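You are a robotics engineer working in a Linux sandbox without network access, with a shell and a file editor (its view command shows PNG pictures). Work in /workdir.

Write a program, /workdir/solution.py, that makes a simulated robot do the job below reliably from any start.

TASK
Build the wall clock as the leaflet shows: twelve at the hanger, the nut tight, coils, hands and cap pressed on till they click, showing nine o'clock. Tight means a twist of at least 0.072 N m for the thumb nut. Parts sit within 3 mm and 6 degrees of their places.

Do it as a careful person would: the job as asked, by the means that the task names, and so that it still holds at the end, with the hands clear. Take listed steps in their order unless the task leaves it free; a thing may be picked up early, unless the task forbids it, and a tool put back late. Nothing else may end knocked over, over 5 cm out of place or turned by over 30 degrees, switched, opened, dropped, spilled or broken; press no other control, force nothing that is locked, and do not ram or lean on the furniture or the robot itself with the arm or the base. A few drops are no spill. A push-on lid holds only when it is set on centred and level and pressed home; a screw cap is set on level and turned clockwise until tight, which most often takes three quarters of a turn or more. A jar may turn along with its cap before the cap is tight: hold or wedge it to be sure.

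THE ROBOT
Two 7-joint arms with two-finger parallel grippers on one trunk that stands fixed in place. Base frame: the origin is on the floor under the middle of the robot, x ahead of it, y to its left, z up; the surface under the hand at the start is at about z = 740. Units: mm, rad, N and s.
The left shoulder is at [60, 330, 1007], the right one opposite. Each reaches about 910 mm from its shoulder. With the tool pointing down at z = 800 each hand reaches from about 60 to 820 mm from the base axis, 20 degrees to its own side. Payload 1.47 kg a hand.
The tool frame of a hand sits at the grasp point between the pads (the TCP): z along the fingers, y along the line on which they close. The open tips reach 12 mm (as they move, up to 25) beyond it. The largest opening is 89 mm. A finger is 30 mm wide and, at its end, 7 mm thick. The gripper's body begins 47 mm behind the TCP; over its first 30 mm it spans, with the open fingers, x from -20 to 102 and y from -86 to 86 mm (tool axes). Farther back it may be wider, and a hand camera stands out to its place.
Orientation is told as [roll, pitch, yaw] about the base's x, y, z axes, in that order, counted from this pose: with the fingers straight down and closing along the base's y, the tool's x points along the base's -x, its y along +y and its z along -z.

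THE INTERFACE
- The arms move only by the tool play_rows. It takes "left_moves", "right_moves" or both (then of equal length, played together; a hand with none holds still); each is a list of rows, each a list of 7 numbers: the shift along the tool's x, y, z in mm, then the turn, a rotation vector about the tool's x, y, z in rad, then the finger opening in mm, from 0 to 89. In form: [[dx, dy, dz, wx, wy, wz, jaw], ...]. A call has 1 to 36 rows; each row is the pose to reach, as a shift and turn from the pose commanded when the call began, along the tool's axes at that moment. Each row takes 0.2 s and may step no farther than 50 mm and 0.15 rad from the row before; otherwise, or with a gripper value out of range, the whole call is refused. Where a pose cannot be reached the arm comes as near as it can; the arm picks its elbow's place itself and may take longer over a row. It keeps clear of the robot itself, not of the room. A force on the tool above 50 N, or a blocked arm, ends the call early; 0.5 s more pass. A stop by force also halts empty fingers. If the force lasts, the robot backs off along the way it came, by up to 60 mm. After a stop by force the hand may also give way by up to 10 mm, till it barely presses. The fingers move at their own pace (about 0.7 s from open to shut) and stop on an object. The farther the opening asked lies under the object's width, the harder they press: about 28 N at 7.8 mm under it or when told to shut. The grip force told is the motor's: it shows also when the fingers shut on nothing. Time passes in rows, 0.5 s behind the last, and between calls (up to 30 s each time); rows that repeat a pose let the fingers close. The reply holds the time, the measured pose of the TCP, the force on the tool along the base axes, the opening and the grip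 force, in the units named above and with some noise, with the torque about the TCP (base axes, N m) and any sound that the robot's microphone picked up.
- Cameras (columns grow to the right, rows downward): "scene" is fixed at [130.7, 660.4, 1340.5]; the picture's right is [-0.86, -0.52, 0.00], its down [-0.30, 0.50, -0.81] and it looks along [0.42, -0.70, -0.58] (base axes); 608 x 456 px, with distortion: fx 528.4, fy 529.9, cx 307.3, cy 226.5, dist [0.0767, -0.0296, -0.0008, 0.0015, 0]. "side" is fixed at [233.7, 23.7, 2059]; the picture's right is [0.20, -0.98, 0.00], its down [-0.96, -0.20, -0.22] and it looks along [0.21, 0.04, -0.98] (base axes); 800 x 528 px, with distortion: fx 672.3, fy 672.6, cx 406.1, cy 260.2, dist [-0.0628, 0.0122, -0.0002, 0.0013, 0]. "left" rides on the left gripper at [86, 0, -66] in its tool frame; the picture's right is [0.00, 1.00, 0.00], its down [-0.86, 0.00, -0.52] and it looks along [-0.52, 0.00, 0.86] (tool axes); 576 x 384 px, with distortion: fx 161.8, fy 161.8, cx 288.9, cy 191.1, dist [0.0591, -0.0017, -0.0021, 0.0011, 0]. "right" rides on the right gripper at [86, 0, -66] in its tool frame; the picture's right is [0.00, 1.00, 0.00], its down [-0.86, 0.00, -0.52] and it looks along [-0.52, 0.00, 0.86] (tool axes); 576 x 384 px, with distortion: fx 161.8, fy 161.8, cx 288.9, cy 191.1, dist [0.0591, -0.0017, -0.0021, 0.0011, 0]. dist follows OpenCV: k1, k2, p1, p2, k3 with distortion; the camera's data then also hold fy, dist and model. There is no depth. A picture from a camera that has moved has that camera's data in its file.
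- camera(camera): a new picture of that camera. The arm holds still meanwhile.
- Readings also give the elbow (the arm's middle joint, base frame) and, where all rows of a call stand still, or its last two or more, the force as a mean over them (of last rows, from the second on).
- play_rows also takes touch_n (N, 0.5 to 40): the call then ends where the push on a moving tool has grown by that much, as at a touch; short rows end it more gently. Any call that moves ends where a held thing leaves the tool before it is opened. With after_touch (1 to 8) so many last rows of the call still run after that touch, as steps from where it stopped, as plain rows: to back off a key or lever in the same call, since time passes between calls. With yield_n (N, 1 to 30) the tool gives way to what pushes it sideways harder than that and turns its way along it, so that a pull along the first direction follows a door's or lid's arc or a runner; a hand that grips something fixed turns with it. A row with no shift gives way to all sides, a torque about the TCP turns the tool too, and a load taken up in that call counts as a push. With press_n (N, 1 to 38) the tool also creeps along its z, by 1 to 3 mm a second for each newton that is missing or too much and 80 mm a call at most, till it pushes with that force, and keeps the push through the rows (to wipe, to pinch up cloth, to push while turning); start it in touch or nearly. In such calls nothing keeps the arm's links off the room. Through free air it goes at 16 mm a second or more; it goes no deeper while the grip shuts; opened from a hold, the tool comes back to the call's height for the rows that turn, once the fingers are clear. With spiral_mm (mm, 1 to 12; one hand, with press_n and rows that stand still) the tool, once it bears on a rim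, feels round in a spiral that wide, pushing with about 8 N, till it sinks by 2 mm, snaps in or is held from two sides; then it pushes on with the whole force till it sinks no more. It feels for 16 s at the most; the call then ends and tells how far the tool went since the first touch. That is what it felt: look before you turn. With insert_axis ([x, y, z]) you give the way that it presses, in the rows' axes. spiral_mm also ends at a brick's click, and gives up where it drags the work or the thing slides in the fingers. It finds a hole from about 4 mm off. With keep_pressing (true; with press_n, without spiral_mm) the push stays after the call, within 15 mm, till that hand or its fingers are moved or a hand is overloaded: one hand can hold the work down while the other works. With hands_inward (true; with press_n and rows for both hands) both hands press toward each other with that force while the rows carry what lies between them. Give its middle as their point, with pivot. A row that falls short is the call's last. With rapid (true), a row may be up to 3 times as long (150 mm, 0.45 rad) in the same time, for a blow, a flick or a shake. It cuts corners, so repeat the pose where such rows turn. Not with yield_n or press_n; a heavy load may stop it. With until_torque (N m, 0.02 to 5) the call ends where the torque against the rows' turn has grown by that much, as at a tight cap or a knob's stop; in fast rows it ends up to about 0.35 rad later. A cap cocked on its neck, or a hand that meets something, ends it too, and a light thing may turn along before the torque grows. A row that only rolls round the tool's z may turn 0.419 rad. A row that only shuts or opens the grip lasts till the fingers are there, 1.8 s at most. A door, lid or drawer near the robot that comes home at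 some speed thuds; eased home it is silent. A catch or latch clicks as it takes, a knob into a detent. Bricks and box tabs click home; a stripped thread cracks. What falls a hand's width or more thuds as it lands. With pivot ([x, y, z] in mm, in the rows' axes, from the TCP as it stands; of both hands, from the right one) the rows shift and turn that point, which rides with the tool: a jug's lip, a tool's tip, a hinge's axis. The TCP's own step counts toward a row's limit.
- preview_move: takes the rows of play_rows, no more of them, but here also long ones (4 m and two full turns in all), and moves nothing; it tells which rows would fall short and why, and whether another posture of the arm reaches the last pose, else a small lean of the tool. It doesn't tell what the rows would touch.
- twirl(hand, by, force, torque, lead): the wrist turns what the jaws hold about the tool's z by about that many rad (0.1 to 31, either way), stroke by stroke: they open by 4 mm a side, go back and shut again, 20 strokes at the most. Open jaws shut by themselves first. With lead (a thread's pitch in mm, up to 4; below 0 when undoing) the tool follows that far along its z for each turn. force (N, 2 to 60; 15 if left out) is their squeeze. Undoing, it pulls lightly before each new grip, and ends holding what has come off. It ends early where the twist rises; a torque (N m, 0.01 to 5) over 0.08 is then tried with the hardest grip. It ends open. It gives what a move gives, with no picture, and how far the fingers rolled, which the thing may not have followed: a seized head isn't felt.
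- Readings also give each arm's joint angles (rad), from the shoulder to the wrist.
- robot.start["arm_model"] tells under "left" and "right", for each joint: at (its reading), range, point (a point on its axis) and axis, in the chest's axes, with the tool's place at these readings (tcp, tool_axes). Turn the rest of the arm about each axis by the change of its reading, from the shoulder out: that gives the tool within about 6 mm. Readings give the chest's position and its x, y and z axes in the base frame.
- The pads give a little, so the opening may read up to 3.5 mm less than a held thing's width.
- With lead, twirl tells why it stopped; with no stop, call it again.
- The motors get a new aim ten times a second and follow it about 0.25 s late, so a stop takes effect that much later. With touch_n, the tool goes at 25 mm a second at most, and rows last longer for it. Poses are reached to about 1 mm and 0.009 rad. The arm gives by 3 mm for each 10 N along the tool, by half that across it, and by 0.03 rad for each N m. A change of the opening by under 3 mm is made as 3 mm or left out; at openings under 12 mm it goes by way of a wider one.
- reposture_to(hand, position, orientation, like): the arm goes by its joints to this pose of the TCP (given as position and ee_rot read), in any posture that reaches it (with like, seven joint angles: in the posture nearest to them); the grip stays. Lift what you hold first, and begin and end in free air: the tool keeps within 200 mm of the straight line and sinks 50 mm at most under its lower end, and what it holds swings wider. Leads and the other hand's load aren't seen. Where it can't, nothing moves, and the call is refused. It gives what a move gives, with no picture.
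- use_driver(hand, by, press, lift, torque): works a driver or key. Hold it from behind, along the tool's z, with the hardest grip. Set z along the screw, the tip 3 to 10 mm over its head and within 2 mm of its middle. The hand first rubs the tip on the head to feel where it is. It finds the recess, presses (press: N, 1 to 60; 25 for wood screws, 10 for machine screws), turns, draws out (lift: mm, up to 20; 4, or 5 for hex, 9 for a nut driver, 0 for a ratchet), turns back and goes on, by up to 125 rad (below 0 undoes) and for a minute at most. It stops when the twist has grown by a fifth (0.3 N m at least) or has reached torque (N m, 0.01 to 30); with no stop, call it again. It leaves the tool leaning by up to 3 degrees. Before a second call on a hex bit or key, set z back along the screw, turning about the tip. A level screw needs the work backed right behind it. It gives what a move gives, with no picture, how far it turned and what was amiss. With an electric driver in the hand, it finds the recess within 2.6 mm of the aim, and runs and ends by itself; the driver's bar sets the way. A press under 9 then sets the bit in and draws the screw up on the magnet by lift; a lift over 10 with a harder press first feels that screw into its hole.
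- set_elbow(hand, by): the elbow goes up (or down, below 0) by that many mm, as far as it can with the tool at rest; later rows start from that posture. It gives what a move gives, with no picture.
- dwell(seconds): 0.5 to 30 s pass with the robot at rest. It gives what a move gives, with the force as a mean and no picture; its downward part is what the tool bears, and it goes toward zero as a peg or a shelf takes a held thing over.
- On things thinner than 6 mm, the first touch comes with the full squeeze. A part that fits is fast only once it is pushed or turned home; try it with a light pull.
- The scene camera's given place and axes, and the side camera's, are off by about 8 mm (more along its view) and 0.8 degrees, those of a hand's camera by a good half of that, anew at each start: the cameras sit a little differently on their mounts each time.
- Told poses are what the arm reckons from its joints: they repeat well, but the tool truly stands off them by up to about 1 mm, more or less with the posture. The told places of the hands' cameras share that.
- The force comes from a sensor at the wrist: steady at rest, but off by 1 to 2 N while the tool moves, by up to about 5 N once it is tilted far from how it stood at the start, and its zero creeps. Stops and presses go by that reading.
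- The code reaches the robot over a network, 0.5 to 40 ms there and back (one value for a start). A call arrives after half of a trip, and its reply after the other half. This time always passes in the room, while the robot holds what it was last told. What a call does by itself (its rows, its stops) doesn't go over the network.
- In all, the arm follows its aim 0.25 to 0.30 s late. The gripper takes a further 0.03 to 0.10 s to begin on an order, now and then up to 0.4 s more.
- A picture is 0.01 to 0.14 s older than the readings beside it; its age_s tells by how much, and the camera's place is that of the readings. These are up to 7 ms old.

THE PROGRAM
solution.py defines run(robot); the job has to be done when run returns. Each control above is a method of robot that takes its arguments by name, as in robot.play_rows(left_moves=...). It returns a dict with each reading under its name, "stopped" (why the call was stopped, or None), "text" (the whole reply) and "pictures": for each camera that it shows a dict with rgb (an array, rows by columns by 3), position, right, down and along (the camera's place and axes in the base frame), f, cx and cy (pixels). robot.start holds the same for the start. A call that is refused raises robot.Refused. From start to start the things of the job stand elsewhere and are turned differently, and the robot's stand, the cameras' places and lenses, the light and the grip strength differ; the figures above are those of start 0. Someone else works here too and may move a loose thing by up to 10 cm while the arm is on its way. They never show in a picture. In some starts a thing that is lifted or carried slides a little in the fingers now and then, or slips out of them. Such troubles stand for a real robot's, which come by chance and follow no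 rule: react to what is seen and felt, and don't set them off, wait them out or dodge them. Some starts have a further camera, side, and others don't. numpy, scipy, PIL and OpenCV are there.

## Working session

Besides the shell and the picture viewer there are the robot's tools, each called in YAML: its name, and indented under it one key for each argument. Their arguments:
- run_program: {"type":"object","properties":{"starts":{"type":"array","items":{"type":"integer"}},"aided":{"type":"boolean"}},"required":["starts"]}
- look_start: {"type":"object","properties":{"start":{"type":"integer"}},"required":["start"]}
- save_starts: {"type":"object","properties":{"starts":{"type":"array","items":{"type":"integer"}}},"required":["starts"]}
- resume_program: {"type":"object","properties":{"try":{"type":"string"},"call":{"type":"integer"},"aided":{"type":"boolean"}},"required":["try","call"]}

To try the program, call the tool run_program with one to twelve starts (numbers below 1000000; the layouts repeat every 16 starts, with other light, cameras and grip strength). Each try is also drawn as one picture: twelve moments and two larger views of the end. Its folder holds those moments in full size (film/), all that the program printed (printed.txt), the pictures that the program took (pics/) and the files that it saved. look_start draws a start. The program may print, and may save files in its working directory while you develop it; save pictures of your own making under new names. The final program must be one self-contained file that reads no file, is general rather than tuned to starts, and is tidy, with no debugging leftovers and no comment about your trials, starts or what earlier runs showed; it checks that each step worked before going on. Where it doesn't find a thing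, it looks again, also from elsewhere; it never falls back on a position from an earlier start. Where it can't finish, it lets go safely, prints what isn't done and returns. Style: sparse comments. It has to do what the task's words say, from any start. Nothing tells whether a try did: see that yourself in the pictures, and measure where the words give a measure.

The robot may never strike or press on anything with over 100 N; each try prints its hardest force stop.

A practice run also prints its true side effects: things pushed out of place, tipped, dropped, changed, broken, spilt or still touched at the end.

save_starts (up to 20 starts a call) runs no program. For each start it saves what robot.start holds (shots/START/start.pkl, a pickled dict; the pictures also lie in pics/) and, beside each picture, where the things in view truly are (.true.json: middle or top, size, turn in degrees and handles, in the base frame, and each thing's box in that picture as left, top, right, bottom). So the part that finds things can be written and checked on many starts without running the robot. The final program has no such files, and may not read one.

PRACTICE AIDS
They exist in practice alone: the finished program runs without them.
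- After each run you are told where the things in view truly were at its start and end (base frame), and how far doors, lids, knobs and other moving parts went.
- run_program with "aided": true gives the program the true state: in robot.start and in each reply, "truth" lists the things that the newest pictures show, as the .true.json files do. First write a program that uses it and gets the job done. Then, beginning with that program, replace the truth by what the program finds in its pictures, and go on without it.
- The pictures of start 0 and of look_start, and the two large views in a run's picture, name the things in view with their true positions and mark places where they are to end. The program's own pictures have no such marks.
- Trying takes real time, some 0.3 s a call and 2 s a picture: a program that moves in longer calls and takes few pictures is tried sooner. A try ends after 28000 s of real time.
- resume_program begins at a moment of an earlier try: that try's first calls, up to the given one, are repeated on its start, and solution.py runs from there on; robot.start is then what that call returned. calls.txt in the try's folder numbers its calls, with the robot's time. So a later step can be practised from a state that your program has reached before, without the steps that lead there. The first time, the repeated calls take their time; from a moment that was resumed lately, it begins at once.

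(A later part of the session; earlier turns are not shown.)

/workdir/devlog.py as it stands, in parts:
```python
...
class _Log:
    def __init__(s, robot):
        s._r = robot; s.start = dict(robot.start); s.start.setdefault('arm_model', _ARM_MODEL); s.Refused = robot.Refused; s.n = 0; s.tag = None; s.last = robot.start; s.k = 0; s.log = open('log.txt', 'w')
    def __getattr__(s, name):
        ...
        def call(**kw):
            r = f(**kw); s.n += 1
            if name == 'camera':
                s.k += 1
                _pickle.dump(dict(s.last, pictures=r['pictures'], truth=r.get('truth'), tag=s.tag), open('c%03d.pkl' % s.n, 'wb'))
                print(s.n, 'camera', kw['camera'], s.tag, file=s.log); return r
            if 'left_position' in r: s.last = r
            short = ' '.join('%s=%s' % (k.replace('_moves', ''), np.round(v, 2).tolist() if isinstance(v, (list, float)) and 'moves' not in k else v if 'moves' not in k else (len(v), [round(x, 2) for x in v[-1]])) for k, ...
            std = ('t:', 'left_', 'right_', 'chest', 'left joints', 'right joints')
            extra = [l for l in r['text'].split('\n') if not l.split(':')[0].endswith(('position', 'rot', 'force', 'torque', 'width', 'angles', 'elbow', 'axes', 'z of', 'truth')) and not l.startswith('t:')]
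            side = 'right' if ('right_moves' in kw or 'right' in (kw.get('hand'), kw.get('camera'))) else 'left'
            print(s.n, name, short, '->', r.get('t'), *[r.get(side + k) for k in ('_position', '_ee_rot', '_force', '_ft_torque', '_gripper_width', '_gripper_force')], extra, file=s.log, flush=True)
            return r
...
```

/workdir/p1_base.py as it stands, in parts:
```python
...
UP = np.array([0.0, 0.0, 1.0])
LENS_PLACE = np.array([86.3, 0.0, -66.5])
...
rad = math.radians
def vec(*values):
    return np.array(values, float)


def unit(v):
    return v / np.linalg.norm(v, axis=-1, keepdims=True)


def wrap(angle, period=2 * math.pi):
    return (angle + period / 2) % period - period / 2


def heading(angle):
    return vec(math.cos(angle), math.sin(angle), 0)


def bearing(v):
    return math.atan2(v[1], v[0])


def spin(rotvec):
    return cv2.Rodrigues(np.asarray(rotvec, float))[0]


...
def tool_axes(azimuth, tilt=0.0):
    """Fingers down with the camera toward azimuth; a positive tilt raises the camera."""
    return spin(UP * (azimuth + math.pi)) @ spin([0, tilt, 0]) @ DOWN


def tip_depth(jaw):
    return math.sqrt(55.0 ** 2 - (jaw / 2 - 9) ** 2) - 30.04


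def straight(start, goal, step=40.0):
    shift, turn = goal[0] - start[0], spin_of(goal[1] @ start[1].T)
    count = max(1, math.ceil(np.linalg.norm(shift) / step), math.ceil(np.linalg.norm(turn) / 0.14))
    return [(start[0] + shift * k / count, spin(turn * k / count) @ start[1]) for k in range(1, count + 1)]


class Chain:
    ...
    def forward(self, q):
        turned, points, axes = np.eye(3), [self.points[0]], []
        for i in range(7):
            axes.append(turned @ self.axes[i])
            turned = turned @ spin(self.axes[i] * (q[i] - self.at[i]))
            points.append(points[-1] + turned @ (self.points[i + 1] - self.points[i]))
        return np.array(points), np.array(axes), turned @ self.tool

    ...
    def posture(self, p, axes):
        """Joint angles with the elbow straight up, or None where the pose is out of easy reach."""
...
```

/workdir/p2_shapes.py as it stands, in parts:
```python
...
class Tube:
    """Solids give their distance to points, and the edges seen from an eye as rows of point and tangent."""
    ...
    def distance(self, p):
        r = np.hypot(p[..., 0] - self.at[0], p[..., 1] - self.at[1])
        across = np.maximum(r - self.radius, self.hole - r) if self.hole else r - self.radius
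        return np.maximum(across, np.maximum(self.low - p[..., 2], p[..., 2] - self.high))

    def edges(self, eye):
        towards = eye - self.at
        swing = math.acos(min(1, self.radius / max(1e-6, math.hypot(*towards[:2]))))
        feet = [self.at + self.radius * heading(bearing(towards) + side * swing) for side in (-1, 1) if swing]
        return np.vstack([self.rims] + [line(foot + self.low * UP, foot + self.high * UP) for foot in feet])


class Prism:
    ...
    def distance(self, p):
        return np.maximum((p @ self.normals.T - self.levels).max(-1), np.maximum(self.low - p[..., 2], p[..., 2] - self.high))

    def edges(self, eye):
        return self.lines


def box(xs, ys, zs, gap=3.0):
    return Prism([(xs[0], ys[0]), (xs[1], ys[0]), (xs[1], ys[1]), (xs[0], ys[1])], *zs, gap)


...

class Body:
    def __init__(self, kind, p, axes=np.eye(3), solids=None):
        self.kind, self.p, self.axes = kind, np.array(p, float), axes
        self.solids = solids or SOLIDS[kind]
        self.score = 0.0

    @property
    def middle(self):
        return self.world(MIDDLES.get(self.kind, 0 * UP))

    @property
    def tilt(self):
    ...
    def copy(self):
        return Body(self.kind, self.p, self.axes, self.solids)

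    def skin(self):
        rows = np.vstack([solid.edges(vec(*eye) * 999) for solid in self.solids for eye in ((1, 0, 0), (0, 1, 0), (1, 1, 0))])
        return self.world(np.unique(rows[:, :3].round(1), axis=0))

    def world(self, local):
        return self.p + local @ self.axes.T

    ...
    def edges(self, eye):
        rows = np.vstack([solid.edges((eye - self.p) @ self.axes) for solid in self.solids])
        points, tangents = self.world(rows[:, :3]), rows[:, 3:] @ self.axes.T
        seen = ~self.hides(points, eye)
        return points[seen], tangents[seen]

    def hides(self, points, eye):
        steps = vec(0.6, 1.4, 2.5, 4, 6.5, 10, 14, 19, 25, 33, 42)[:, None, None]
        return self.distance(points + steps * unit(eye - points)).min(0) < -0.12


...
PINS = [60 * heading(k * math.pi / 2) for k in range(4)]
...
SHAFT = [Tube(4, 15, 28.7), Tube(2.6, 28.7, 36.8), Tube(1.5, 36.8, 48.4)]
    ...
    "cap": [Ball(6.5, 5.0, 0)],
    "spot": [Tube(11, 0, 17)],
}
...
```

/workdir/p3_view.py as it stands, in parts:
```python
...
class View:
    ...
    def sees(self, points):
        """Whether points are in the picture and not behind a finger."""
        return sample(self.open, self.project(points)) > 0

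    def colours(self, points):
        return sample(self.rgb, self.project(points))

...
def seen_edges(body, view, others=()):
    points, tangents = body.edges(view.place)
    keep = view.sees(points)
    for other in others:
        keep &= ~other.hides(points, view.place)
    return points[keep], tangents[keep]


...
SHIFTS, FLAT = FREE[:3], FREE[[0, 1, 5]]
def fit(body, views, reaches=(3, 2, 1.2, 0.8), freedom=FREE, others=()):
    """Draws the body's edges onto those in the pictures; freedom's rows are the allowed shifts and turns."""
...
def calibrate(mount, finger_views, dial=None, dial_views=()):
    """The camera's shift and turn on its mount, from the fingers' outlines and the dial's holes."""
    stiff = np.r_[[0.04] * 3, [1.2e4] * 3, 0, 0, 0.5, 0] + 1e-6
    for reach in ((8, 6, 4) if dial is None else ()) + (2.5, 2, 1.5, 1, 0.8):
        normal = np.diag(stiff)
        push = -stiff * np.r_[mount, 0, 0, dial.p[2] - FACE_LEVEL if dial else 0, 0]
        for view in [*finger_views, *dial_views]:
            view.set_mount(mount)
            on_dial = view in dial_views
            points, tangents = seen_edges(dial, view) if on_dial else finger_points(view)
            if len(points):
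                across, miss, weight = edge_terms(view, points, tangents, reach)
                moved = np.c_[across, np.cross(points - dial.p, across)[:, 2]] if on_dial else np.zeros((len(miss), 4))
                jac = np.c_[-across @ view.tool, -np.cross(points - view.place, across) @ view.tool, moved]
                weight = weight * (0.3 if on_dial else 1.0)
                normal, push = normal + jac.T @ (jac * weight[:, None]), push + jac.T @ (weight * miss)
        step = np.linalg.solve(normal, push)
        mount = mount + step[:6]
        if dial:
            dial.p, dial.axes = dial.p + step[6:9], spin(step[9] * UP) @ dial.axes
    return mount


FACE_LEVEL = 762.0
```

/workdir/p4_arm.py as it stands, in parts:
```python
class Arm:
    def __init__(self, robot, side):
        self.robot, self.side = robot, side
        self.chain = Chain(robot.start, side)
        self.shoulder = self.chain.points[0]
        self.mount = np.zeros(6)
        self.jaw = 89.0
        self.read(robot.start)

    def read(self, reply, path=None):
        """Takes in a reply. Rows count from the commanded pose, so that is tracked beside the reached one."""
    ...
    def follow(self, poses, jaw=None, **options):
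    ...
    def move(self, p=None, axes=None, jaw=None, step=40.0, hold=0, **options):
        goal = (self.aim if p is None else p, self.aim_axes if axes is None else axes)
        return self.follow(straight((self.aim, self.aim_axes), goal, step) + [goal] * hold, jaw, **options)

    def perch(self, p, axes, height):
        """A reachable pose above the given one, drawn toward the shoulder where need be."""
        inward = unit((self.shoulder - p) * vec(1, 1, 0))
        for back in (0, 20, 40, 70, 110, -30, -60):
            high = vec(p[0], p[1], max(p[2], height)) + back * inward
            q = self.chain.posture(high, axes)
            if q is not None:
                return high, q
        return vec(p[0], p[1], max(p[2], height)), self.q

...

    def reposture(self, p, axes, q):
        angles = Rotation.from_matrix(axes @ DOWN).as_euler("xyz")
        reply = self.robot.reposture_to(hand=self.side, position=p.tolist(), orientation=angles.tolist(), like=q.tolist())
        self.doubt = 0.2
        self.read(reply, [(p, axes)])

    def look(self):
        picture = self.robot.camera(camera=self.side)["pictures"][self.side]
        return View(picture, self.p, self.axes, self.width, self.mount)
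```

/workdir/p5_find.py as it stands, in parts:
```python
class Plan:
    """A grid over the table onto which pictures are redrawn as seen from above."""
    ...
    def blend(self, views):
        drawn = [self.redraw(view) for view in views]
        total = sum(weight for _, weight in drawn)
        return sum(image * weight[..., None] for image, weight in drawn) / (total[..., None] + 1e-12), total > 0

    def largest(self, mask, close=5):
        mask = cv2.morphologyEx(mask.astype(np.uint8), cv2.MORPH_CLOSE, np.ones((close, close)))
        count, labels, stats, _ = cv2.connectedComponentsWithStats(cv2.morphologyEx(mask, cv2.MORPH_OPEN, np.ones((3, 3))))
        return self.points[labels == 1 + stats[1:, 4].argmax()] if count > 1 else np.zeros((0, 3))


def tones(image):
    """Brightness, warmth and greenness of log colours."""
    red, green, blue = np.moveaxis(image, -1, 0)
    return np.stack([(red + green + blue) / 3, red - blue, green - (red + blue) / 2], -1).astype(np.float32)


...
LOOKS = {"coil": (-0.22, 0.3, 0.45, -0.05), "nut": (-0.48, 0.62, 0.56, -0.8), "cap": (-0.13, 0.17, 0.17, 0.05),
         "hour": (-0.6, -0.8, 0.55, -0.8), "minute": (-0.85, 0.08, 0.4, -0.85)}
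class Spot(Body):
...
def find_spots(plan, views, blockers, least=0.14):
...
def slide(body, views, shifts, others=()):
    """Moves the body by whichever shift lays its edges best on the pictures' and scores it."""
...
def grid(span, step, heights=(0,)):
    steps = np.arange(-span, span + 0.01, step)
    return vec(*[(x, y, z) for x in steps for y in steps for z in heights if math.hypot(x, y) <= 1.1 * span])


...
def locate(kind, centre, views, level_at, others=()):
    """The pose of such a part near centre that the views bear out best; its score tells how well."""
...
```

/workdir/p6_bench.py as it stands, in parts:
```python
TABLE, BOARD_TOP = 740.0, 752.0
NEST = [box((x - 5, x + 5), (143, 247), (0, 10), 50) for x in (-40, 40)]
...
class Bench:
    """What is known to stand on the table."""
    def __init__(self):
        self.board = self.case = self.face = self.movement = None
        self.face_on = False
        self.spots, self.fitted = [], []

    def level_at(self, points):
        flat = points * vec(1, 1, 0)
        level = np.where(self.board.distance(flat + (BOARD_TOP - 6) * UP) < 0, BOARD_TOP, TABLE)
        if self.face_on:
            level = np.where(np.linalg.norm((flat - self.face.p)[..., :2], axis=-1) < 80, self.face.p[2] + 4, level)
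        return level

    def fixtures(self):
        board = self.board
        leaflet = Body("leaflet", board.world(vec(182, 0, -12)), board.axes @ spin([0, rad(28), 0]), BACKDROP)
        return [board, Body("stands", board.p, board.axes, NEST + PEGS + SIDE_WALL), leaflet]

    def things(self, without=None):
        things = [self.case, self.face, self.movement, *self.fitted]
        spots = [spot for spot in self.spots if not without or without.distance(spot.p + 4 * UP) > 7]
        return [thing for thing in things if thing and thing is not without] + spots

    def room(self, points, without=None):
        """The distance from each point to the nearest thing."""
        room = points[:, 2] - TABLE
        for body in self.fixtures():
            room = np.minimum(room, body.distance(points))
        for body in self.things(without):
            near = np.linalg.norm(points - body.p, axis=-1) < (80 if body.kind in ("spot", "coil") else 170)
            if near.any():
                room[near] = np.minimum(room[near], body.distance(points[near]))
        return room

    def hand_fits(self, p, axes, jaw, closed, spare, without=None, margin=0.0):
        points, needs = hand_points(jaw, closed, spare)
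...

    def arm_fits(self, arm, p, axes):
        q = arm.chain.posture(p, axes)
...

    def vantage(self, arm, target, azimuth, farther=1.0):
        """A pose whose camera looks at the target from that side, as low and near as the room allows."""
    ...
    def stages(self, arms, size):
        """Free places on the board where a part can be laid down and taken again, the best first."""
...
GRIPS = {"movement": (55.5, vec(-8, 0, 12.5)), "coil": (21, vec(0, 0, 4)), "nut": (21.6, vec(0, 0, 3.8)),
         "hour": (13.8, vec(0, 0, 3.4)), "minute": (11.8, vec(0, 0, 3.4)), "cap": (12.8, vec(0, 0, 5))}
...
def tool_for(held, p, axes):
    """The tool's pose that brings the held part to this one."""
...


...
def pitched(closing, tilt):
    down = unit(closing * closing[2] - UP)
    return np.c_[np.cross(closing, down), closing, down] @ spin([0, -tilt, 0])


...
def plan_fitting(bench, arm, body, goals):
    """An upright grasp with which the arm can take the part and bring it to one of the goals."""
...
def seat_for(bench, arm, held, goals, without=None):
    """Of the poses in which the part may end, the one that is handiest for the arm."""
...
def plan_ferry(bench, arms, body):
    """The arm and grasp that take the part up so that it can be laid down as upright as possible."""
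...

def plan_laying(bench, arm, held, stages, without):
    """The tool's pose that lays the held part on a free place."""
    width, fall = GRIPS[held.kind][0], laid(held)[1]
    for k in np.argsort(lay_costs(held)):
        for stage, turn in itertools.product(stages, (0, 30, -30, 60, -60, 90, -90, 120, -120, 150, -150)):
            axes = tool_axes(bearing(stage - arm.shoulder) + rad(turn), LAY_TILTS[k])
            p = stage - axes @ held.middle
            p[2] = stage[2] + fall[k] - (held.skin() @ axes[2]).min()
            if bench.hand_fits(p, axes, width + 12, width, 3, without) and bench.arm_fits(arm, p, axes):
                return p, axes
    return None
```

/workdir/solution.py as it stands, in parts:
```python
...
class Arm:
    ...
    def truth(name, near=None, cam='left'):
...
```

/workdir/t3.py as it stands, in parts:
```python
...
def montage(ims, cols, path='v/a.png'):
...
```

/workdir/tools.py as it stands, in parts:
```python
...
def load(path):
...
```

```bash
cd /workdir && python3 - <<'E'
s=open('p6_bench.py').read()
s=s.replace("spin([0, -tilt, 0])","spin([0, tilt, 0])")
s=s.replace("""        self.spots, self.fitted = [], []
""","""        self.spots = []
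""").replace("things = [self.case, self.face, self.movement, *self.fitted]","things = [self.case, self.face, self.movement]")
s=s.replace('(80 if body.kind in ("spot", "coil") else 170)','(80 if body.kind == "spot" else 170)')
open('p6_bench.py','w').write(s)
s=open('p2_shapes.py').read()
s=s.replace("""        seen = ~self.hides(points, eye)
        return points[seen], tangents[seen]
""","""        return np.c_[points, tangents][~self.hides(points, eye)]
""")
s=s.replace("""    def world(self, local):""","""    def within(self, p, axes):
        return Body(self.kind, (self.p - p) @ axes, axes.T @ self.axes, self.solids)

    def riding(self, p, axes):
        return Body(self.kind, p + axes @ self.p, axes @ self.axes, self.solids)

    def world(self, local):""")
s=s.replace("""class Body:
""","""class Body:
    \"\"\"Solids at a pose; a body can itself be a solid of another.\"\"\"

""")
s=s.replace("""    "spot": [""","""    "pin": [Tube(2.8, 4, 9.6)],
    "shaft": SHAFT,
    "spot": [""")
open('p2_shapes.py','w').write(s)
s=open('p3_view.py').read()
s=s.replace("""    points, tangents = body.edges(view.place)
""","""    points, tangents = np.hsplit(body.edges(view.place), 2)
""")
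s=s.replace("dial.p[2] - FACE_LEVEL if dial else 0","dial.p[2] - level if dial else 0").replace("\n\nFACE_LEVEL = 762.0","")
s=s.replace("""    stiff = np.r_[[0.04] * 3""","""    level = dial.p[2] if dial else 0
    stiff = np.r_[[0.04] * 3""")
s=s.rstrip()+"\n\n\n"
open('p3_view.py','w').write(s)

s=open('p4_arm.py').read()
s=s.replace("class Arm:","""class Trouble(Exception):
    \"\"\"A step went wrong in a way that another attempt may mend.\"\"\"


class Arm:""")
s=s.replace("        self.jaw = 89.0\n","        self.jaw, self.held = 89.0, None\n")
a=s.index("    def perch")
s=s[:a]+'''    def lower(self, p, slow=8.0, touch=4.0, step=1.2):
        """Goes straight to p, the last stretch slowly, unless something is touched; tells how far short it ended."""
        start, way = (self.aim, self.aim_axes), p - self.aim
        near = (p - way * min(1, slow / (np.linalg.norm(way) + 1e-9)), self.aim_axes)
        self.follow(straight(start, near, 4.5) + straight(near, (p, self.aim_axes), step), touch_n=touch)
        return self.p[2] - p[2]

    def grip(self, jaw):
        self.move(jaw=jaw, hold=2)

    @property
    def carried(self):
        return self.held.riding(self.p, self.axes)

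    def perch(self, p, axes, height):
        """A reachable pose above the given one, drawn toward the shoulder where need be."""
        inward = unit((self.shoulder - p) * vec(1, 1, 0))
        for back in (0, 10, 20, 40, 70, 110, -30, -60):
            high = vec(p[0], p[1], max(p[2], height)) + back * inward
            q = self.chain.posture(high, axes)
            if q is not None:
                return high, q
        return vec(p[0], p[1], max(p[2], height)), self.q

    def travel(self, p, axes, jaw=None):
        """Up, over by the joints, and down, so that the wrist never turns through its stop."""
        hang = self.held.skin()[:, 2].max() if self.held else 0
        height = SKYLINE + max(25, hang) + 35 * (max(axes[2, 2], self.axes[2, 2]) > -0.8)
        first, q0 = self.perch(self.aim, self.aim_axes, height)
        last, q1 = self.perch(p, axes, height)
        if abs(self.q[2]) > 0.45 or np.abs(self.q - q0)[[0, 4, 6]].max() > 0.9:
            self.move(first)
            self.reposture(first + 50 * UP, self.aim_axes, q0)
        poses = straight((self.aim, self.aim_axes), (first, self.aim_axes), 20)
        for share in np.linspace(0, 1, 2 + int(np.abs(q1 - q0).max() / 0.4))[1:-1]:
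            points, _, tool = self.chain.forward(q0 + share * (q1 - q0))
            poses += straight(poses[-1], (vec(*points[7, :2], max(points[7, 2], min(first[2], last[2]))), tool))
        poses += straight(poses[-1], (last, axes)) + [(last, axes)]
        self.follow(poses + straight(poses[-1], (p, axes), 20), jaw)
        if np.linalg.norm(self.p - p) > 2.5 or self.reply["stopped"]:
            raise Trouble(f"the {self.side} arm stopped short: {self.reply['stopped']}")

'''+s[s.index("    def reposture"):]
s=s.replace("class Trouble","SKYLINE = 824.0\n\n\nclass Trouble")
open('p4_arm.py','w').write(s.rstrip()+"\n")
E
cat > p7_job.py <<'E'


PARKED = {"left": vec(300, 380, 1000), "right": vec(300, -330, 1000)}
SURVEY = {"right": ((-145, -330), (-5, -200), (35, -330)), "left": ((5, 90), (-205, -20), (-205, -220), (100, -60))}
CASE_FLOOR, FACE_SEAT = 8.0, 24.0
# Over the face's underside: where a part's foot ends, and how much higher it may stand once it has found its post.
SEATS = {"coil": (4, 3.0), "nut": (4, 6.5), "hour": (13, 3.0), "minute": (20.5, 3.5), "cap": (28.4, 2.5)}
POINTING = {"hour": math.pi / 2, "minute": 0.0}


class Job:
    def __init__(self, robot):
        self.robot, self.bench = robot, Bench()
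        self.left, self.right = Arm(robot, "left"), Arm(robot, "right")
        self.busy = None

    def go(self, arm, p, axes, jaw=None):
        if self.busy not in (None, arm):
            self.park(self.busy)
        self.busy = arm
        arm.travel(p, axes, jaw)

    def park(self, arm):
        arm.travel(PARKED[arm.side], tool_axes(0))

    def nearer(self, place):
        left, right = (np.linalg.norm((place - arm.shoulder)[:2]) for arm in (self.left, self.right))
        return self.left if left < max(700, right + 20) else self.right

    def look_around(self, arm, target, count, offset=0.0, farther=1.0):
        outward = bearing(target - arm.shoulder)
        sides = outward + (np.arange(count) + 0.5 + offset) * 2 * math.pi / count - math.pi
        poses = [pose for pose in (self.bench.vantage(arm, target, side, farther) for side in sides) if pose]
        poses.sort(key=lambda pose: wrap(bearing(pose[1][:, 0]) - outward), reverse=wrap(bearing(arm.axes[:, 0]) - outward) > 0)
        views = []
        for p, axes in poses:
            self.go(arm, p, axes, None if arm.held else 89)
            views.append(arm.look())
        if len(views) < 2:
            raise Trouble("no place to look from")
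        return views

    def look_down(self, arm, eye, azimuth, tilt=0.0):
        for turn in (0, 30, -30, 60, -60, 100, -100):
            axes = tool_axes(azimuth + rad(turn), tilt)
            if arm.chain.posture(eye - axes @ LENS_PLACE, axes) is not None:
                self.go(arm, eye - axes @ LENS_PLACE, axes, 89)
                return [arm.look()]
        return []

    def prepare(self):
        for arm in (self.right, self.left):
            arm.reposture(PARKED[arm.side], tool_axes(0), arm.chain.posture(PARKED[arm.side], tool_axes(0)))
        self.overview()
        for arm, aside in ((self.right, -440), (self.left, 380)):
            self.go(arm, vec(500, self.bench.board.p[1] + aside, 830), tool_axes(0), 89)
            arm.finger_views = [arm.look()]
            arm.grip(30)
            arm.finger_views.append(arm.look())
            arm.grip(89)
            arm.mount = calibrate(arm.mount, arm.finger_views)
        self.sight_face(recalibrate=True)
        self.sight_case()
        self.survey()

    def overview(self):
        views = []
        for y in (260, 20, 140):
            views += self.look_down(self.left, vec(570, y, 1040), 0, rad(20))
            if len(views) > 1 and read_overview(self.bench, views):
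                return
        raise Trouble("the work board, the case or the face isn't in sight")

    def survey(self):
        bench, views = self.bench, []
        for arm in (self.left, self.right) if self.busy is self.left else (self.right, self.left):
            for x, y in SURVEY[arm.side]:
                views += self.look_down(arm, bench.board.world(vec(x, y, 200)), rad(70 if arm is self.left else -80))
        read_survey(bench, views)

    def sight_face(self, recalibrate=False):
        arm, face = self.left, self.bench.face
        views = self.look_around(arm, face.p + 4 * UP, 4, farther=1.25)
        dial = find_dial(face, views)
        if recalibrate and dial.score > 0.35:
            arm.mount = calibrate(arm.mount, arm.finger_views, dial, views)
        fit(dial, views, (1.5, 1, 0.8))
        if dial.score < 0.35:
            raise Trouble("the face isn't where it was seen")
        face.p, face.axes = dial.p, dial.axes

    def sight_case(self):
        bench = self.bench
        views = self.look_around(self.left, bench.case.p + 20 * UP, 4, farther=1.15)
        others = [bench.movement] if bench.movement else []
        fit(slide(bench.case, views, grid(8, 1), others), views, freedom=FLAT, others=others)
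        if bench.case.score < 0.3:
            raise Trouble("the case isn't where it was seen")
        return views

    def sight_post(self, kind, at):
        """Measures where the clock stands and, more finely, one of its pins or its shaft."""
        clock = self.bench.face
        views = self.look_around(self.left, clock.world(at * vec(1, 1, 0) + (8 if kind == "pin" else 22) * UP), 3)
        fit(slide(clock, views, grid(5, 1)), views, (2.5, 1.5, 1), FLAT)
        if clock.score < 0.25:
            raise Trouble("the clock isn't where it was seen")
        post = Body(kind, clock.world(at), clock.axes)
        fit(slide(post, views, grid(1.5, 0.25), [clock]), views, (1.2, 0.8, 0.8), SHIFTS[:2], [clock])
        return post, views

    def find(self, kind):
        bench = self.bench
        for sweep in range(3):
            if sweep:
                self.survey()
            if kind == "movement":
                leads = [bench.movement.middle] if bench.movement else []
            else:
                likely = sorted(bench.spots, key=lambda spot: spot.unlike[kind])
                leads = [spot.p for spot in likely[:2 + sweep] if spot.unlike[kind] < 3.5 + 2 * sweep]
            for place in leads:
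                body = self.examine(kind, place)
                if body:
                    return body
        raise Unfinished(f"no {NAMES[kind]} was found")

    def examine(self, kind, place):
        bench, arm = self.bench, self.nearer(place)
        target = vec(*place[:2], bench.level_at(place) + 5)
        farther = 1.3 if kind == "movement" else 1.0
        views = self.look_around(arm, target, 4, farther=farther)
        for attempt in range(2):
            if kind != "movement":
                place = update_spots(bench, views, kind, place)
                if place is None:
                    return None
                target = vec(*place[:2], bench.level_at(place) + 5)
            body = identify(bench, kind, place, views)
            if body and (attempt or body.score > 0.48 and kind != "cap"):
                if kind == "movement":
                    bench.movement = body
                return body
            if not attempt:
                views += self.look_around(arm, target, 3, 0.2, farther)
        return None

    def descend_and_shut(self, arm, body, p, axes, jaw, width):
        closing = axes[:, 1]
        rise = unit(UP - closing * closing[2])
        self.go(arm, p + 24 * rise, axes, jaw)
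        check = fit(body.copy(), [arm.look()], (2, 1.2, 0.8), SHIFTS[:2])
        if check.score < 0.2 or np.linalg.norm(check.p - body.p) > 2.5:
            raise Trouble(f"the {NAMES[body.kind]} has moved")
        if arm.lower(p) > 2.5:
            raise Trouble(f"something is in the way of the fingers at the {NAMES[body.kind]}")
        if arm.reply["stopped"]:
            arm.move(arm.p + 0.7 * rise)
        arm.grip(0)
        if abs(arm.width - width) > 2.5:
            arm.grip(jaw)
            raise Trouble(f"the grip missed the {NAMES[body.kind]}")
        arm.held = body.within(arm.p, arm.axes)
        return rise

    def take(self, arm, body, grasp):
        rise = self.descend_and_shut(arm, body, grasp.p, grasp.axes, grasp.jaw, grasp.width)
        arm.held.p[1] -= arm.held.world(GRIPS[body.kind][1])[1]
        self.bench.spots = [spot for spot in self.bench.spots if spot in self.bench.things(body)]
        if body is self.bench.movement:
            self.bench.movement = None
        arm.move(arm.aim + 20 * rise, step=8)

    def release(self, arm, opening=6.0):
        body, arm.held = arm.carried, None
        arm.grip(arm.width + opening)
        arm.move(arm.aim + 45 * UP, step=12)
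        return body

    def lay_down(self, arm):
        bench, kind = self.bench, arm.held.kind
        size = {"movement": 42, "minute": 30, "hour": 22}.get(kind, 12)
        pose = plan_laying(bench, arm, arm.held, bench.stages((self.left, arm), size))
        if pose is None:
            raise Unfinished(f"there is no room to lay down the {NAMES[kind]}")
        self.go(arm, pose[0] + 20 * UP, pose[1])
        arm.lower(pose[0] - 0.5 * UP, 12, 3)
        self.expect(self.release(arm, 10))

    def expect(self, body):
        if body.kind == "movement":
            self.bench.movement = body
        else:
            spot = Spot(vec(*body.middle[:2], self.bench.level_at(body.middle)), 1.0, vec(*LOOKS[body.kind]))
            self.bench.spots.append(spot)

    def fetch(self, kind, goals):
        """Ends with the part upright in the left hand, after laying it over and nearer as often as need be."""
        for _ in range(6):
            body = self.find(kind)
            grasp = plan_fitting(self.bench, self.left, body, goals)
            if grasp:
                return self.take(self.left, body, grasp)
            arm, grasp = plan_ferry(self.bench, (self.left, self.right), body)
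            if not grasp:
                raise Trouble(f"the fingers can't get at the {NAMES[kind]}")
            self.take(arm, body, grasp)
            self.lay_down(arm)
        raise Trouble(f"the {NAMES[kind]} won't lie upright")

    def hover(self, goal, height):
        """Brings the held part over its place and makes sure of how it lies in the fingers."""
        arm = self.left
        p, axes = tool_for(arm.held, goal.p, goal.axes)
        self.go(arm, p + height * UP, axes)
        arm.held = held_as_seen(arm.carried, arm.look()).within(arm.p, arm.axes)
        p, axes = tool_for(arm.held, goal.p, goal.axes)
        arm.move(p + height * UP, axes)
        return p

    def fit_movement(self):
        bench, arm = self.bench, self.left
        self.fetch("movement", [Body("movement", bench.case.p + CASE_FLOOR * UP, bench.case.axes)])
        self.sight_case()
        goal = Body("movement", bench.case.p + CASE_FLOOR * UP, bench.case.axes)
        p = self.hover(goal, 16)
        self.ease_in(p, 2.0, 16)
        self.release(arm, 8)
        bench.movement = goal
        views = self.sight_case()
        fit(goal, views, others=[bench.case])
        if goal.score < 0.3 or np.linalg.norm(goal.p - bench.case.p - CASE_FLOOR * UP) > 2.5:
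            raise Trouble("the movement isn't in its bay")

    def fit_face(self):
        bench, arm = self.bench, self.left
        self.sight_face()
        face = bench.face
        goal = Body("dial", vec(*bench.movement.p[:2], BOARD_TOP + FACE_SEAT), bench.case.axes)
        dial = Body("dial", face.p, face.axes)
        p, axes = plan_pinch(bench, arm, dial, goal)
        self.descend_and_shut(arm, dial, p, axes, 26, 8)
        arm.move(arm.aim + 30 * UP, step=8)
        p = self.hover(goal, 40)
        arm.lower(p + 16 * UP)
        self.creep(p, 16, 8)
        arm.lower(p - 0.5 * UP, 12, 3)
        self.release(arm, 10)
        face.p, face.axes = goal.p, goal.axes
        bench.movement, bench.face_on = None, True
        face.solids = face.solids + [Body("pin", pin) for pin in PINS] + [Body("shaft", (CASE_FLOOR - FACE_SEAT) * UP)]

    def creep(self, p, high, low):
        arm = self.left
        arm.lower(p + low * UP, 20, 3, 0.5)

    def ease_in(self, p, play, slow):
        """Lowers the held part; where it stands on the top of its post, it feels round lightly till it slips on."""
        arm = self.left
        for radius in (1.0, 1.0, 2.0, 2.0, None):
            if arm.lower(p - 1.5 * UP, slow, 3.0) - 1.5 < play:
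                return
            if radius:
                turns = np.sqrt(np.linspace(0, 1, 33))
                level = vec(*p[:2], arm.p[2])
                rows = [level + radius * share * heading(18 * share) for share in turns] + [level] * 2
                arm.play([(row, arm.aim_axes) for row in rows], press_n=3.0)
                p = vec(*arm.p[:2], p[2])
        raise Trouble(f"the {NAMES[arm.held.kind]} doesn't go on")

    def press_home(self):
        for force in (22, 28, 35):
            if "snap" in self.left.move(hold=4, press_n=force)["text"]:
                return True
        return False

    def fit_small(self, kind, pin=None):
        bench, arm, clock = self.bench, self.left, self.bench.face
        seat, play = SEATS[kind]
        at = (CASE_FLOOR - FACE_SEAT) * UP if pin is None else pin

        def goals(post):
            yaws = [clock.yaw + POINTING[kind]] if kind in POINTING else np.radians(np.arange(0, 360, 7.5))
            return [Body(kind, vec(*post[:2], clock.p[2] + seat), spin(UP * yaw)) for yaw in yaws]

        self.fetch(kind, goals(clock.world(at)))
        post, _ = self.sight_post("shaft" if pin is None else "pin", at)
        goal = seat_for(bench, arm, arm.held, goals(post.p))
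        if goal is None:
            raise Trouble(f"the {NAMES[kind]} lies awkwardly in the fingers")
        top = 9.6 if pin is not None else 32.4
        p = self.hover(goal, top - seat + 6)
        self.ease_in(p, play, 40)
        if kind == "nut":
            self.screw_down(p)
        else:
            if "snap" not in arm.reply["text"] and not self.press_home():
                raise Trouble(f"the {NAMES[kind]} didn't click")
            self.release(arm)
        clock.solids = clock.solids + [goal.within(clock.p, clock.axes)]

    def screw_down(self, seated):
        arm = self.left
        axes, arm.held = arm.aim_axes, None
        for _ in range(7):
            reply = arm.read(self.robot.twirl(hand=arm.side, by=12.0, force=20.0, torque=0.1, lead=0.8))
            arm.jaw = arm.width
            if "rose to the torque" in reply["text"]:
                arm.move(arm.aim + 45 * UP, step=12)
                return
            arm.move(vec(*seated[:2], max(seated[2], arm.p[2])), axes, step=2)
        raise Unfinished("the nut doesn't tighten")

    def recover(self):
        for arm in (self.left, self.right):
            if arm.held:
                arm.move(arm.aim + 40 * UP, step=10)
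                if arm.width > 4:
                    self.lay_down(arm)
                else:
                    self.expect(arm.carried)
                    arm.held = None

    def attempt(self, step, *arguments):
        for _ in range(5):
            try:
                return step(*arguments)
            except Trouble as trouble:
                print("again:", trouble)
                self.recover()
        raise Unfinished("it went wrong too often")


def run(robot):
    job = Job(robot)
    steps = [("getting ready", job.prepare), ("movement", job.fit_movement), ("face", job.fit_face)]
    steps += [("coil", job.fit_small, "coil", pin) for pin in PINS]
    steps += [(kind, job.fit_small, kind) for kind in ("nut", "hour", "minute", "cap")]
    try:
        while steps:
            job.attempt(*steps[0][1:])
            steps.pop(0)
    except (Unfinished, Trouble) as reason:
        print(f"Stopped: {reason}. Not done:", ", ".join(step[0] for step in steps))
    job.park(job.busy)
E
cat > p6_read.py <<'E'


NAMES = {"movement": "movement", "face": "face", "dial": "face", "coil": "coil", "nut": "nut", "hour": "hour hand",
         "minute": "minute hand", "cap": "cap"}


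class Unfinished(Exception):
    pass


def read_overview(bench, views):
    plan = Plan(vec(0, 0, 0), 0, (280, 960), (-420, 580), 3.0, lambda points: BOARD_TOP)
    image, valid = plan.blend(views)
    tone = tones(image)
    light, warm, green = np.moveaxis(tone - np.median(tone[valid], 0), -1, 0)
    cells = plan.largest(valid & (green - warm / 2 > 0.2) & (green > 0.05), 15)
    if len(cells) * plan.cell ** 2 < 0.5 * 280 * 560:
        return False
    centre, sides, angle = cv2.minAreaRect(np.float32(cells[:, :2]))
    board = Body("board", vec(*centre, BOARD_TOP), spin(UP * wrap(rad(angle + 90 * (sides[0] > sides[1])), math.pi)))
    bench.board = fit(slide(board, views, grid(12, 2)), views, freedom=FLAT)
    local = (plan.points - board.p) @ board.axes
    inside = valid & (board.distance(plan.points * vec(1, 1, 0) + (BOARD_TOP - 6) * UP) < -4)
    pink = plan.largest(valid & (green < -0.17) & (local[..., 0] < 185) & (np.abs(local[..., 1]) < 390))
    if len(pink) * plan.cell ** 2 < 8000:
        return False
    case = Body("case", board.world(vec(-35, 0, 0)), board.axes)
    bench.case = slide(case, views, grid(10, 2))
    if not bench.face_on:
        bench.face = slide(Body("face", vec(*pink.mean(0)[:2], BOARD_TOP + 10)), views, grid(14, 2))
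    else:
        bench.face.p, bench.face.axes = case.p + FACE_SEAT * UP, case.axes
    if not bench.face_on:
        dark = (light < np.median(light[inside]) - 0.7) & (np.linalg.norm((plan.points - case.p)[..., :2], axis=-1) > 95)
        dark &= valid & (np.linalg.norm((plan.points - bench.face.p)[..., :2], axis=-1) > 90) & (local[..., 0] < 190)
        lump = plan.largest(cv2.morphologyEx(np.uint8(dark & (local[..., 0] > -330)), cv2.MORPH_OPEN, np.ones((7, 7))))
        if len(lump):
            bench.movement = Body("movement", vec(*lump.mean(0)[:2], BOARD_TOP), solids=[Tube(45, 0, 50)])
    return True


def blockers(bench):
    return [Body("case", bench.case.p, bench.case.axes, [Tube(88, 0, 36), box((70, 106), (-22, 22), (0, 24), 50)]),
            Body("face", bench.face.p - 10 * UP, solids=[Tube(82, 0, 24)]), *bench.fixtures()[2:],
            Body("nest", bench.board.p, bench.board.axes, NEST)] + ([bench.movement] if bench.movement else [])


def read_survey(bench, views):
    plan = Plan(bench.board.p, bench.board.yaw, (-360, 180), (-460, 150), 1.5, lambda points: bench.level_at(points) + 4)
    bench.spots = find_spots(plan, views, blockers(bench))


def update_spots(bench, views, kind, place):
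    """Renews the spots around a place from close views, and gives the one there that looks most like this kind."""
    plan = Plan(place, bench.board.yaw, (-70, 70), (-70, 70), 1.0, lambda points: bench.level_at(points) + 4)

    def away(spot):
        return np.linalg.norm((spot.p - place)[:2])

    fresh = [spot for spot in find_spots(plan, views, blockers(bench)) if away(spot) < 52]
    bench.spots = [spot for spot in bench.spots if away(spot) > 48] + fresh
    fresh = [spot for spot in fresh if spot.unlike[kind] < 6]
    return min(fresh, key=lambda spot: spot.unlike[kind] + away(spot) / 12).p if fresh else None


def identify(bench, kind, place, views):
    poses = locate(kind, place, views, bench.level_at, [bench.board])
    return poses[0] if poses and poses[0].score > 0.36 else None


def find_dial(face, views):
    """The face's pose by its holes, with twelve at the gold mark on its rim."""
    rough = slide(face.copy(), views, grid(12, 1.5))
    angles = np.radians(np.arange(0, 360, 1.0))
    ring = rough.p + 12.5 * UP + np.array([radius * heading(angle) for angle in angles for radius in (73.5, 75.5)])
    warmth = np.array([np.where(view.sees(ring), tones(np.log(view.colours(ring) + 12))[:, 1], np.nan) for view in views])
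    warmth = np.nan_to_num(np.ma.median(np.ma.masked_invalid(warmth), 0).filled(-1)).reshape(-1, 2).min(1)
    twelve = angles[ndimage.uniform_filter1d(warmth, 5, mode="wrap").argmax()]
    guesses = [slide(Body("dial", rough.p, spin(UP * (twelve + rad(turn)))), views, grid(4, 0.8)) for turn in range(-4, 5)]
    return fit(max(guesses, key=lambda dial: dial.score), views, (2, 1.5, 1), FLAT)


def held_as_seen(body, view):
    if body.kind in ("dial", "movement"):
        return fit(body.copy(), [view], freedom=FLAT)
    along = view.tool[:, 0]
    turns = np.radians(np.arange(-14, 15, 2)) if body.kind in POINTING else [0]
    guesses = [slide(Body(body.kind, body.p, spin(UP * turn) @ body.axes), [view], np.arange(-6, 6.1, 0.4)[:, None] * along)
               for turn in turns]
    seen = fit(max(guesses, key=lambda guess: guess.score), [view], (1.5, 1, 0.8), FLAT)
    if seen.score < 0.25 or np.linalg.norm(seen.p - body.p) > 2.0:
        raise Trouble(f"the {NAMES[body.kind]} has slid in the fingers")
    return Body(body.kind, body.p, seen.axes if body.kind in POINTING else body.axes)


def plan_pinch(bench, arm, dial, goal):
    """A pinch on the face's rim that the arm can make where the face lies and where it is to go."""
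    for angle, side in itertools.product((90, 70, 110, 45, 135, -90, -45, -135, 180), (1, -1)):
        outward = dial.axes @ heading(rad(angle))
        axes = pitched(-side * unit(outward * vec(1, 1, 0)) * -1, 0)
        p = dial.p + 76 * outward + (5.2 + tip_depth(8)) * UP
        there = tool_for(dial.within(p, axes), goal.p, goal.axes)
        if all(bench.hand_fits(*pose, 26, 8, 1, bench.face) and bench.arm_fits(arm, *pose) for pose in ((p, axes), there)):
            return p, axes
    raise Trouble("the fingers can't get at the face")
E
python3 - <<'E'
s=open('/workdir/p6_bench.py').read()
s=s.replace("def plan_laying(bench, arm, held, stages, without):","def plan_laying(bench, arm, held, stages):").replace("width + 12, width, 3, without)","width + 12, width, 3)")
open('/workdir/p6_bench.py','w').write(s)
s=open('/workdir/p6_read.py').read()
s=s.replace("pitched(-side * unit(outward * vec(1, 1, 0)) * -1, 0)","pitched(-side * unit(outward * vec(1, 1, 0)), 0)")
open('/workdir/p6_read.py','w').write(s)
E
cat > dev2.py <<'E'


import time as _time, traceback as _tb, functools as _ft
np.set_printoptions(precision=2, suppress=True, linewidth=200)
_G = {}
_KIND = {'coil': 'hour coil', 'nut': 'thumb nut', 'cap': 'pearl cap', 'hour': 'hour hand', 'minute': 'minute hand', 'movement': 'clock movement', 'dial': 'pink clock face', 'face': 'pink clock face', 'case': 'clock case', 'board': 'green work board'}
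_CTR = {'coil': (0, 0, 8.2), 'nut': (0, 0, 4), 'cap': (0, 0, 5.7), 'hour': (12.5, 0, 3.5), 'minute': (20, 0, 3.5), 'movement': (-8, 0, 24.3), 'dial': (0, 0, 6.4), 'face': (0, 0, 6.4), 'case': (13, 0, 17), 'board': (0, 0, 5)}
_YAW = {'hour': 180, 'minute': 90, 'movement': 90, 'dial': 90, 'face': 90}
def _say(*a):
    r = _G['r']; print('  #%d t%.0f' % (r.n, r.last.get('t', 0)), *a, flush=True); print('   >>>', *a, file=r.log, flush=True)
def _desc(b):
    if b is None: return 'None'
    s = '%s p%s yaw %.1f tilt %.0f sc %.2f' % (b.kind, b.p.round(1), math.degrees(b.yaw), math.degrees(b.tilt), b.score)
    ts = [t for t in _G['r'].truth.values() if t['name'] == _KIND.get(b.kind)]
    if ts:
        c = b.world(vec(*_CTR[b.kind])); t = min(ts, key=lambda t: np.linalg.norm(c - t['centre']))
        s += ' | err %s T%d' % ((c - t['centre']).round(1), t['tilt'])
        if b.kind in _YAW: s += ' dyaw %.1f' % wrap(math.degrees(b.yaw) - t['yaw'] - _YAW[b.kind], 360)
    return s
def _spy(owner, name, show, tag=True):
    f = owner[name] if isinstance(owner, dict) else getattr(owner, name)
    @_ft.wraps(f)
    def g(*a, **k):
        r = _G['r']; old = r.tag; t0 = _time.process_time()
        if tag: r.tag = (name, next((x if isinstance(x, str) else x.kind for x in a if isinstance(x, (str, Body))), ''), r.n)
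        try: out = f(*a, **k)
        finally: r.tag = old
        if show:
            text = show(out, *a, **k)
            if text: _say(name, text, '[%.1fs]' % (_time.process_time() - t0))
        return out
    if isinstance(owner, dict): owner[name] = g
    else: setattr(owner, name, g)
def _grasp(g): return 'None' if not g else 'az %.0f lean %.0f x_up %.2f pt %s jaw %.0f' % (math.degrees(bearing(g.axes[:, 0])), math.degrees(math.acos(-g.axes[2, 2] * .99999)), g.axes[2, 0], g.point.round(1), g.jaw)
def _state(j):
    _pickle.dump(dict(bench=_flat(j.bench), mounts={a.side: a.mount for a in (j.left, j.right)}), open('s%03d.pkl' % _G['r'].n, 'wb'))
def _flat(b):
    f = lambda x: None if x is None else (x.kind, x.p, x.axes, [f(s) for s in x.solids if isinstance(s, Body)])
    return dict(board=f(b.board), case=f(b.case), face=f(b.face), movement=f(b.movement), face_on=b.face_on, spots=[(s.p, s.strength, s.unlike) for s in b.spots])
_g = globals()
_spy(Job, 'overview', lambda o, j: ' / '.join(_desc(b) for b in (j.bench.board, j.bench.case, j.bench.face, j.bench.movement)))
_spy(Job, 'prepare', lambda o, j: 'mounts %s %s' % (j.left.mount * [1, 1, 1, 100, 100, 100], j.right.mount * [1, 1, 1, 100, 100, 100]))
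_spy(Job, 'survey', lambda o, j: ' '.join('%s(%d,%d|%.2f|%.1f)' % (min(s.unlike, key=s.unlike.get), *s.p[:2], s.strength, min(s.unlike.values())) for s in j.bench.spots))
_spy(Job, 'sight_face', lambda o, j, **k: _desc(j.bench.face))
_spy(Job, 'sight_case', lambda o, j: _desc(j.bench.case))
_spy(Job, 'sight_post', lambda o, j, *a: '%s clock %s' % (_desc(o[0]), _desc(j.bench.face)))
_spy(Job, 'examine', lambda o, j, k, p: _state(j) or '%s at %s -> %s' % (k, p.round(), _desc(o)))
_spy(_g, 'locate', lambda o, *a: ' '.join('(T%.0f %.2f)' % (math.degrees(b.tilt), b.score) for b in o[:5]) + ' ' + (_desc(o[0]) if o else ''), False)
_spy(_g, 'plan_fitting', lambda o, *a: _grasp(o), False)
_spy(_g, 'plan_ferry', lambda o, *a: '%s %s' % (o[0] and o[0].side, _grasp(o[1])), False)
_spy(_g, 'plan_laying', lambda o, b, a, h, s: 'None' if o is None else '%s z_axis %s -> %s' % (o[0].round(1), o[1][:, 2], _desc(h.riding(*o))), False)
_spy(_g, 'held_as_seen', lambda o, b, v: 'expected %s seen %s' % (b.p.round(1), _desc(o)), False)
_spy(Job, 'descend_and_shut', lambda o, j, a, *r: '%s width %.1f' % (a.side, a.width))
_spy(Job, 'hover', lambda o, j, *a: _state(j) or '%s' % o.round(1))
_spy(Job, 'ease_in', lambda o, j, p, *a: 'off %s' % (j.left.p - p).round(1))
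_spy(Job, 'press_home', lambda o, j: '%s foot %s' % (o, j.left.carried.p.round(1)))
_spy(Arm, 'lower', lambda o, a, p, *r, **k: a.held and 'short %.1f foot %s F %s' % (o, a.carried.p.round(1), a.force), False)
_fit0 = fit
_run0 = run
def run(robot):
    _G['r'] = robot
    try: _run0(robot)
    except Exception: _tb.print_exc(file=__import__('sys').stdout)
    _say('END')
E
python3 - <<'E'
s=open('/workdir/devlog.py').read()
s=s.replace("s.log = open('log.txt', 'w')","s.log = open('log.txt', 'w'); s.truth = {}")
s=s.replace("            if name == 'camera':\n","""            if r.get('truth'):
                names = {t['name'] for t in r['truth']}
                s.truth = {k: t for k, t in s.truth.items() if t['name'] not in names}
                s.truth.update({(t['name'], tuple(t['centre'])): t for t in r['truth']})
            if name == 'camera':
""")
open('/workdir/devlog.py','w').write(s)
E
cat > mk.sh <<'E'
#!/bin/sh
cd /workdir
cat p1_base.py p2_shapes.py p3_view.py p4_arm.py p5_find.py p6_bench.py p6_read.py p7_job.py > clean.py
if [ "$1" = final ]; then cp clean.py solution.py; else cat clean.py $1 dev2.py devlog.py > solution.py; fi
python3 -m py_compile solution.py
E
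chmod +x mk.sh; ./mk.sh; python3 -c "import pyflakes" 
```

```text
Traceback (most recent call last):
  File "<string>", line 1, in <module>
    import pyflakes
ModuleNotFoundError: No module named 'pyflakes'
```

run_program:
  starts: [10]
  aided: true

```text
start 10: the program ran to its end; ended at 165 s after 91 calls; force stops 0; side effects: none; picture: runs/014_start10/film.png
truly, at the start (base frame, mm): clock movement middle [763.0, 160.0, 776.0], turned 24.0 degrees; pink clock face middle [643.0, 335.0, 768.0], turned -140.0 degrees; hour coil middle [483.0, -9.0, 748.0], turned 17.0 degrees; hour coil middle [520.0, -52.0, 760.0], turned 154.0 degrees; hour coil middle [593.0, 15.0, 760.0], turned -90.0 degrees; hour coil middle [564.0, -40.0, 760.0], turned 110.0 degrees; thumb nut middle [548.0, -137.0, 756.0], turned -118.0 degrees; hour hand middle [656.0, -41.0, 755.0], turned -41.0 degrees; minute hand middle [686.0, -126.0, 755.0], turned -96.0 degrees; pearl cap middle [356.0, -45.0, 746.0], turned -52.0 degrees; clock case middle [621.0, 140.0, 769.0], turned -90.0 degrees; green work board middle [643.0, 140.0, 757.0], turned -90.0 degrees
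truly, at the end (base frame, mm): clock movement middle [763.0, 160.0, 776.0], turned 24.0 degrees; pink clock face middle [643.0, 335.0, 768.0], turned -140.0 degrees; hour coil middle [483.0, -9.0, 748.0], turned 17.0 degrees; hour coil middle [520.0, -52.0, 760.0], turned 154.0 degrees; hour coil middle [593.0, 15.0, 760.0], turned -90.0 degrees; hour coil middle [564.0, -40.0, 760.0], turned 110.0 degrees; thumb nut middle [548.0, -137.0, 756.0], turned -118.0 degrees; hour hand middle [656.0, -41.0, 755.0], turned -41.0 degrees; minute hand middle [686.0, -126.0, 755.0], turned -96.0 degrees; pearl cap middle [356.0, -45.0, 746.0], turned -52.0 degrees
  #6 t12 overview board p[642.5 141.6 752. ] yaw -0.1 tilt 0 sc 0.50 | err [-0.5  1.6  0. ] T0 / case p[605.5 137.7 752. ] yaw -0.1 tilt 0 sc 0.48 | err [-2.5 -2.3  0. ] T0 / face p[640.2 331.1 762. ] yaw 0.0 tilt 0 sc 0.54 | err [-2.8 -3.9  0.4] T0 dyaw 50.0 / None [0.3s]
  #30 t56 sight_face face p[642.9 335.5 761.7] yaw -50.0 tilt 0 sc 0.54 | err [-0.1  0.5  0.1] T0 dyaw 0.0 [0.5s]
  #38 t73 sight_case case p[608.1 140.4 752. ] yaw -0.0 tilt 0 sc 0.49 | err [0.1 0.4 0. ] T0 [0.6s]
  #56 t104 survey cap(360,-46|0.24|1.3) coil(490,-7|0.51|2.2) coil(524,-52|0.45|0.6) nut(550,-137|0.54|1.4) coil(566,-39|0.58|1.6) coil(593,14|0.57|1.5) hour(664,-48|0.56|0.6) minute(669,-125|0.52|0.7) minute(745,181|0.38|3.6) cap(752,135|0.26|2.4) cap(769,161|0.45|3.3) cap(775,192|0.39|3.5) cap(805,146|0.34|1.8) [2.1s]
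  #56 t104 prepare mounts [ 5.29 -1.63 -2.79  0.06 -0.52  0.01] [-1.53 -0.4   1.07 -0.08 -0.14 -0.44] [4.0s]
  #71 t129 survey cap(360,-46|0.25|1.4) coil(490,-6|0.48|2.0) coil(524,-52|0.45|0.6) nut(550,-137|0.54|1.4) coil(566,-39|0.57|1.6) coil(593,14|0.57|1.5) hour(664,-47|0.56|0.6) minute(669,-124|0.52|0.8) minute(744,181|0.38|3.5) cap(753,135|0.28|2.6) cap(768,162|0.46|3.4) cap(775,193|0.40|3.5) cap(805,147|0.33|1.7) [2.0s]
  #90 t158 survey cap(360,-46|0.25|1.4) coil(490,-7|0.50|2.2) coil(524,-53|0.44|0.6) nut(550,-137|0.54|1.5) coil(566,-39|0.57|1.5) coil(593,14|0.57|1.5) hour(664,-48|0.56|0.5) minute(669,-124|0.52|0.8) minute(745,181|0.38|3.4) cap(752,134|0.30|2.6) cap(769,161|0.46|3.4) cap(776,193|0.38|3.3) cap(805,147|0.34|1.9) [2.3s]
Stopped: no movement was found. Not done: movement, face, coil, coil, coil, coil, nut, hour, minute, cap
  #91 t165 END
```

```bash
cd /workdir && cat >> t3.py <<'E'
def state(run,n):
    fs=sorted(glob.glob(f'runs/{run}/s[0-9]*.pkl')); f=min(fs,key=lambda f:abs(int(re.search(r's(\d+)\.pkl',f)[1])-n))
    d=pickle.load(open(f,'rb')); b=Bench()
    def mk(x):
        if x is None: return None
        o=Body(x[0],x[1],x[2]); o.solids=o.solids+[mk(s) for s in x[3]]; return o
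    for k in('board','case','face','movement'): setattr(b,k,mk(d['bench'][k]))
    b.face_on=d['bench']['face_on']
    for p,st,un in d['bench']['spots']:
        s=Spot(p,st,np.zeros(4)); s.unlike=un; b.spots.append(s)
    return b,d['mounts']
def tagged(run,name,mounts=None):
    g={}
    for l in open(f'runs/{run}/log.txt'):
        w=l.split()
        if len(w)>3 and w[1]=='camera' and f"('{name}'" in l: g.setdefault(eval(l[l.index('('):]),[]).append(int(w[0]))
    return g
E
cat > s12.py <<'E'
exec(open('/workdir/t3.py').read())
vs=views('014_start10',None,'overview')
plan = Plan(vec(0, 0, 0), 0, (280, 960), (-420, 580), 3.0, lambda points: BOARD_TOP)
im,valid=plan.blend(vs); o=np.exp(im)-12
print(np.median(o[110:130,120:130],(0,1)),o[155:170,188:200,1].round())
montage([vs[0].rgb,vs[1].rgb,cv2.resize(o,None,fx=1.7,fy=1.7)],2)
E
python3 s12.py
```

```text
[109.93 141.49 124.13] [[ 54.  62.  70.  63.  56.  58.  59.  61.  60.  59.  51.  42.]
 [ 70.  61.  60.  59.  60.  57.  59.  56.  58.  58.  59.  44.]
 [ 60.  61.  60.  61.  58.  55.  56.  59.  58.  57.  59.  52.]
 [ 60.  64.  63.  60.  59.  58.  56.  56.  55.  57.  58.  58.]
 [ 61.  62.  60.  58.  58.  53.  49.  40.  45.  54.  56.  61.]
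 [ 61.  60.  66.  62.  55.  51.  42.  38.  42.  48.  52.  54.]
 [ 61.  63.  73.  65.  58. 102.  86.  42.  50.  93.  84.  59.]
 [ 60.  61.  71.  69. 100. 126. 101.  60.  65. 101. 101.  84.]
 [ 72.  58.  62.  90. 132. 124.  88.  55.  53.  81. 105. 101.]
 [111.  62.  56.  98. 113.  89.  85.  49.  50.  65.  89.  86.]
 [105.  85.  51. 150. 182. 130.  75.  50.  53.  57.  57.  58.]
 [-11. -11. -11. -11. -11. -11. -11. -11. -11. -11. -11. -11.]
 [-11. -11. -11. -11. -11. -11. -11. -11. -11. -11. -11. -11.]
 [-11. -11. -11. -11. -11. -11. -11. -11. -11. -11. -11. -11.]
 [-11. -11. -11. -11. -11. -11. -11. -11. -11. -11. -11. -11.]]
```

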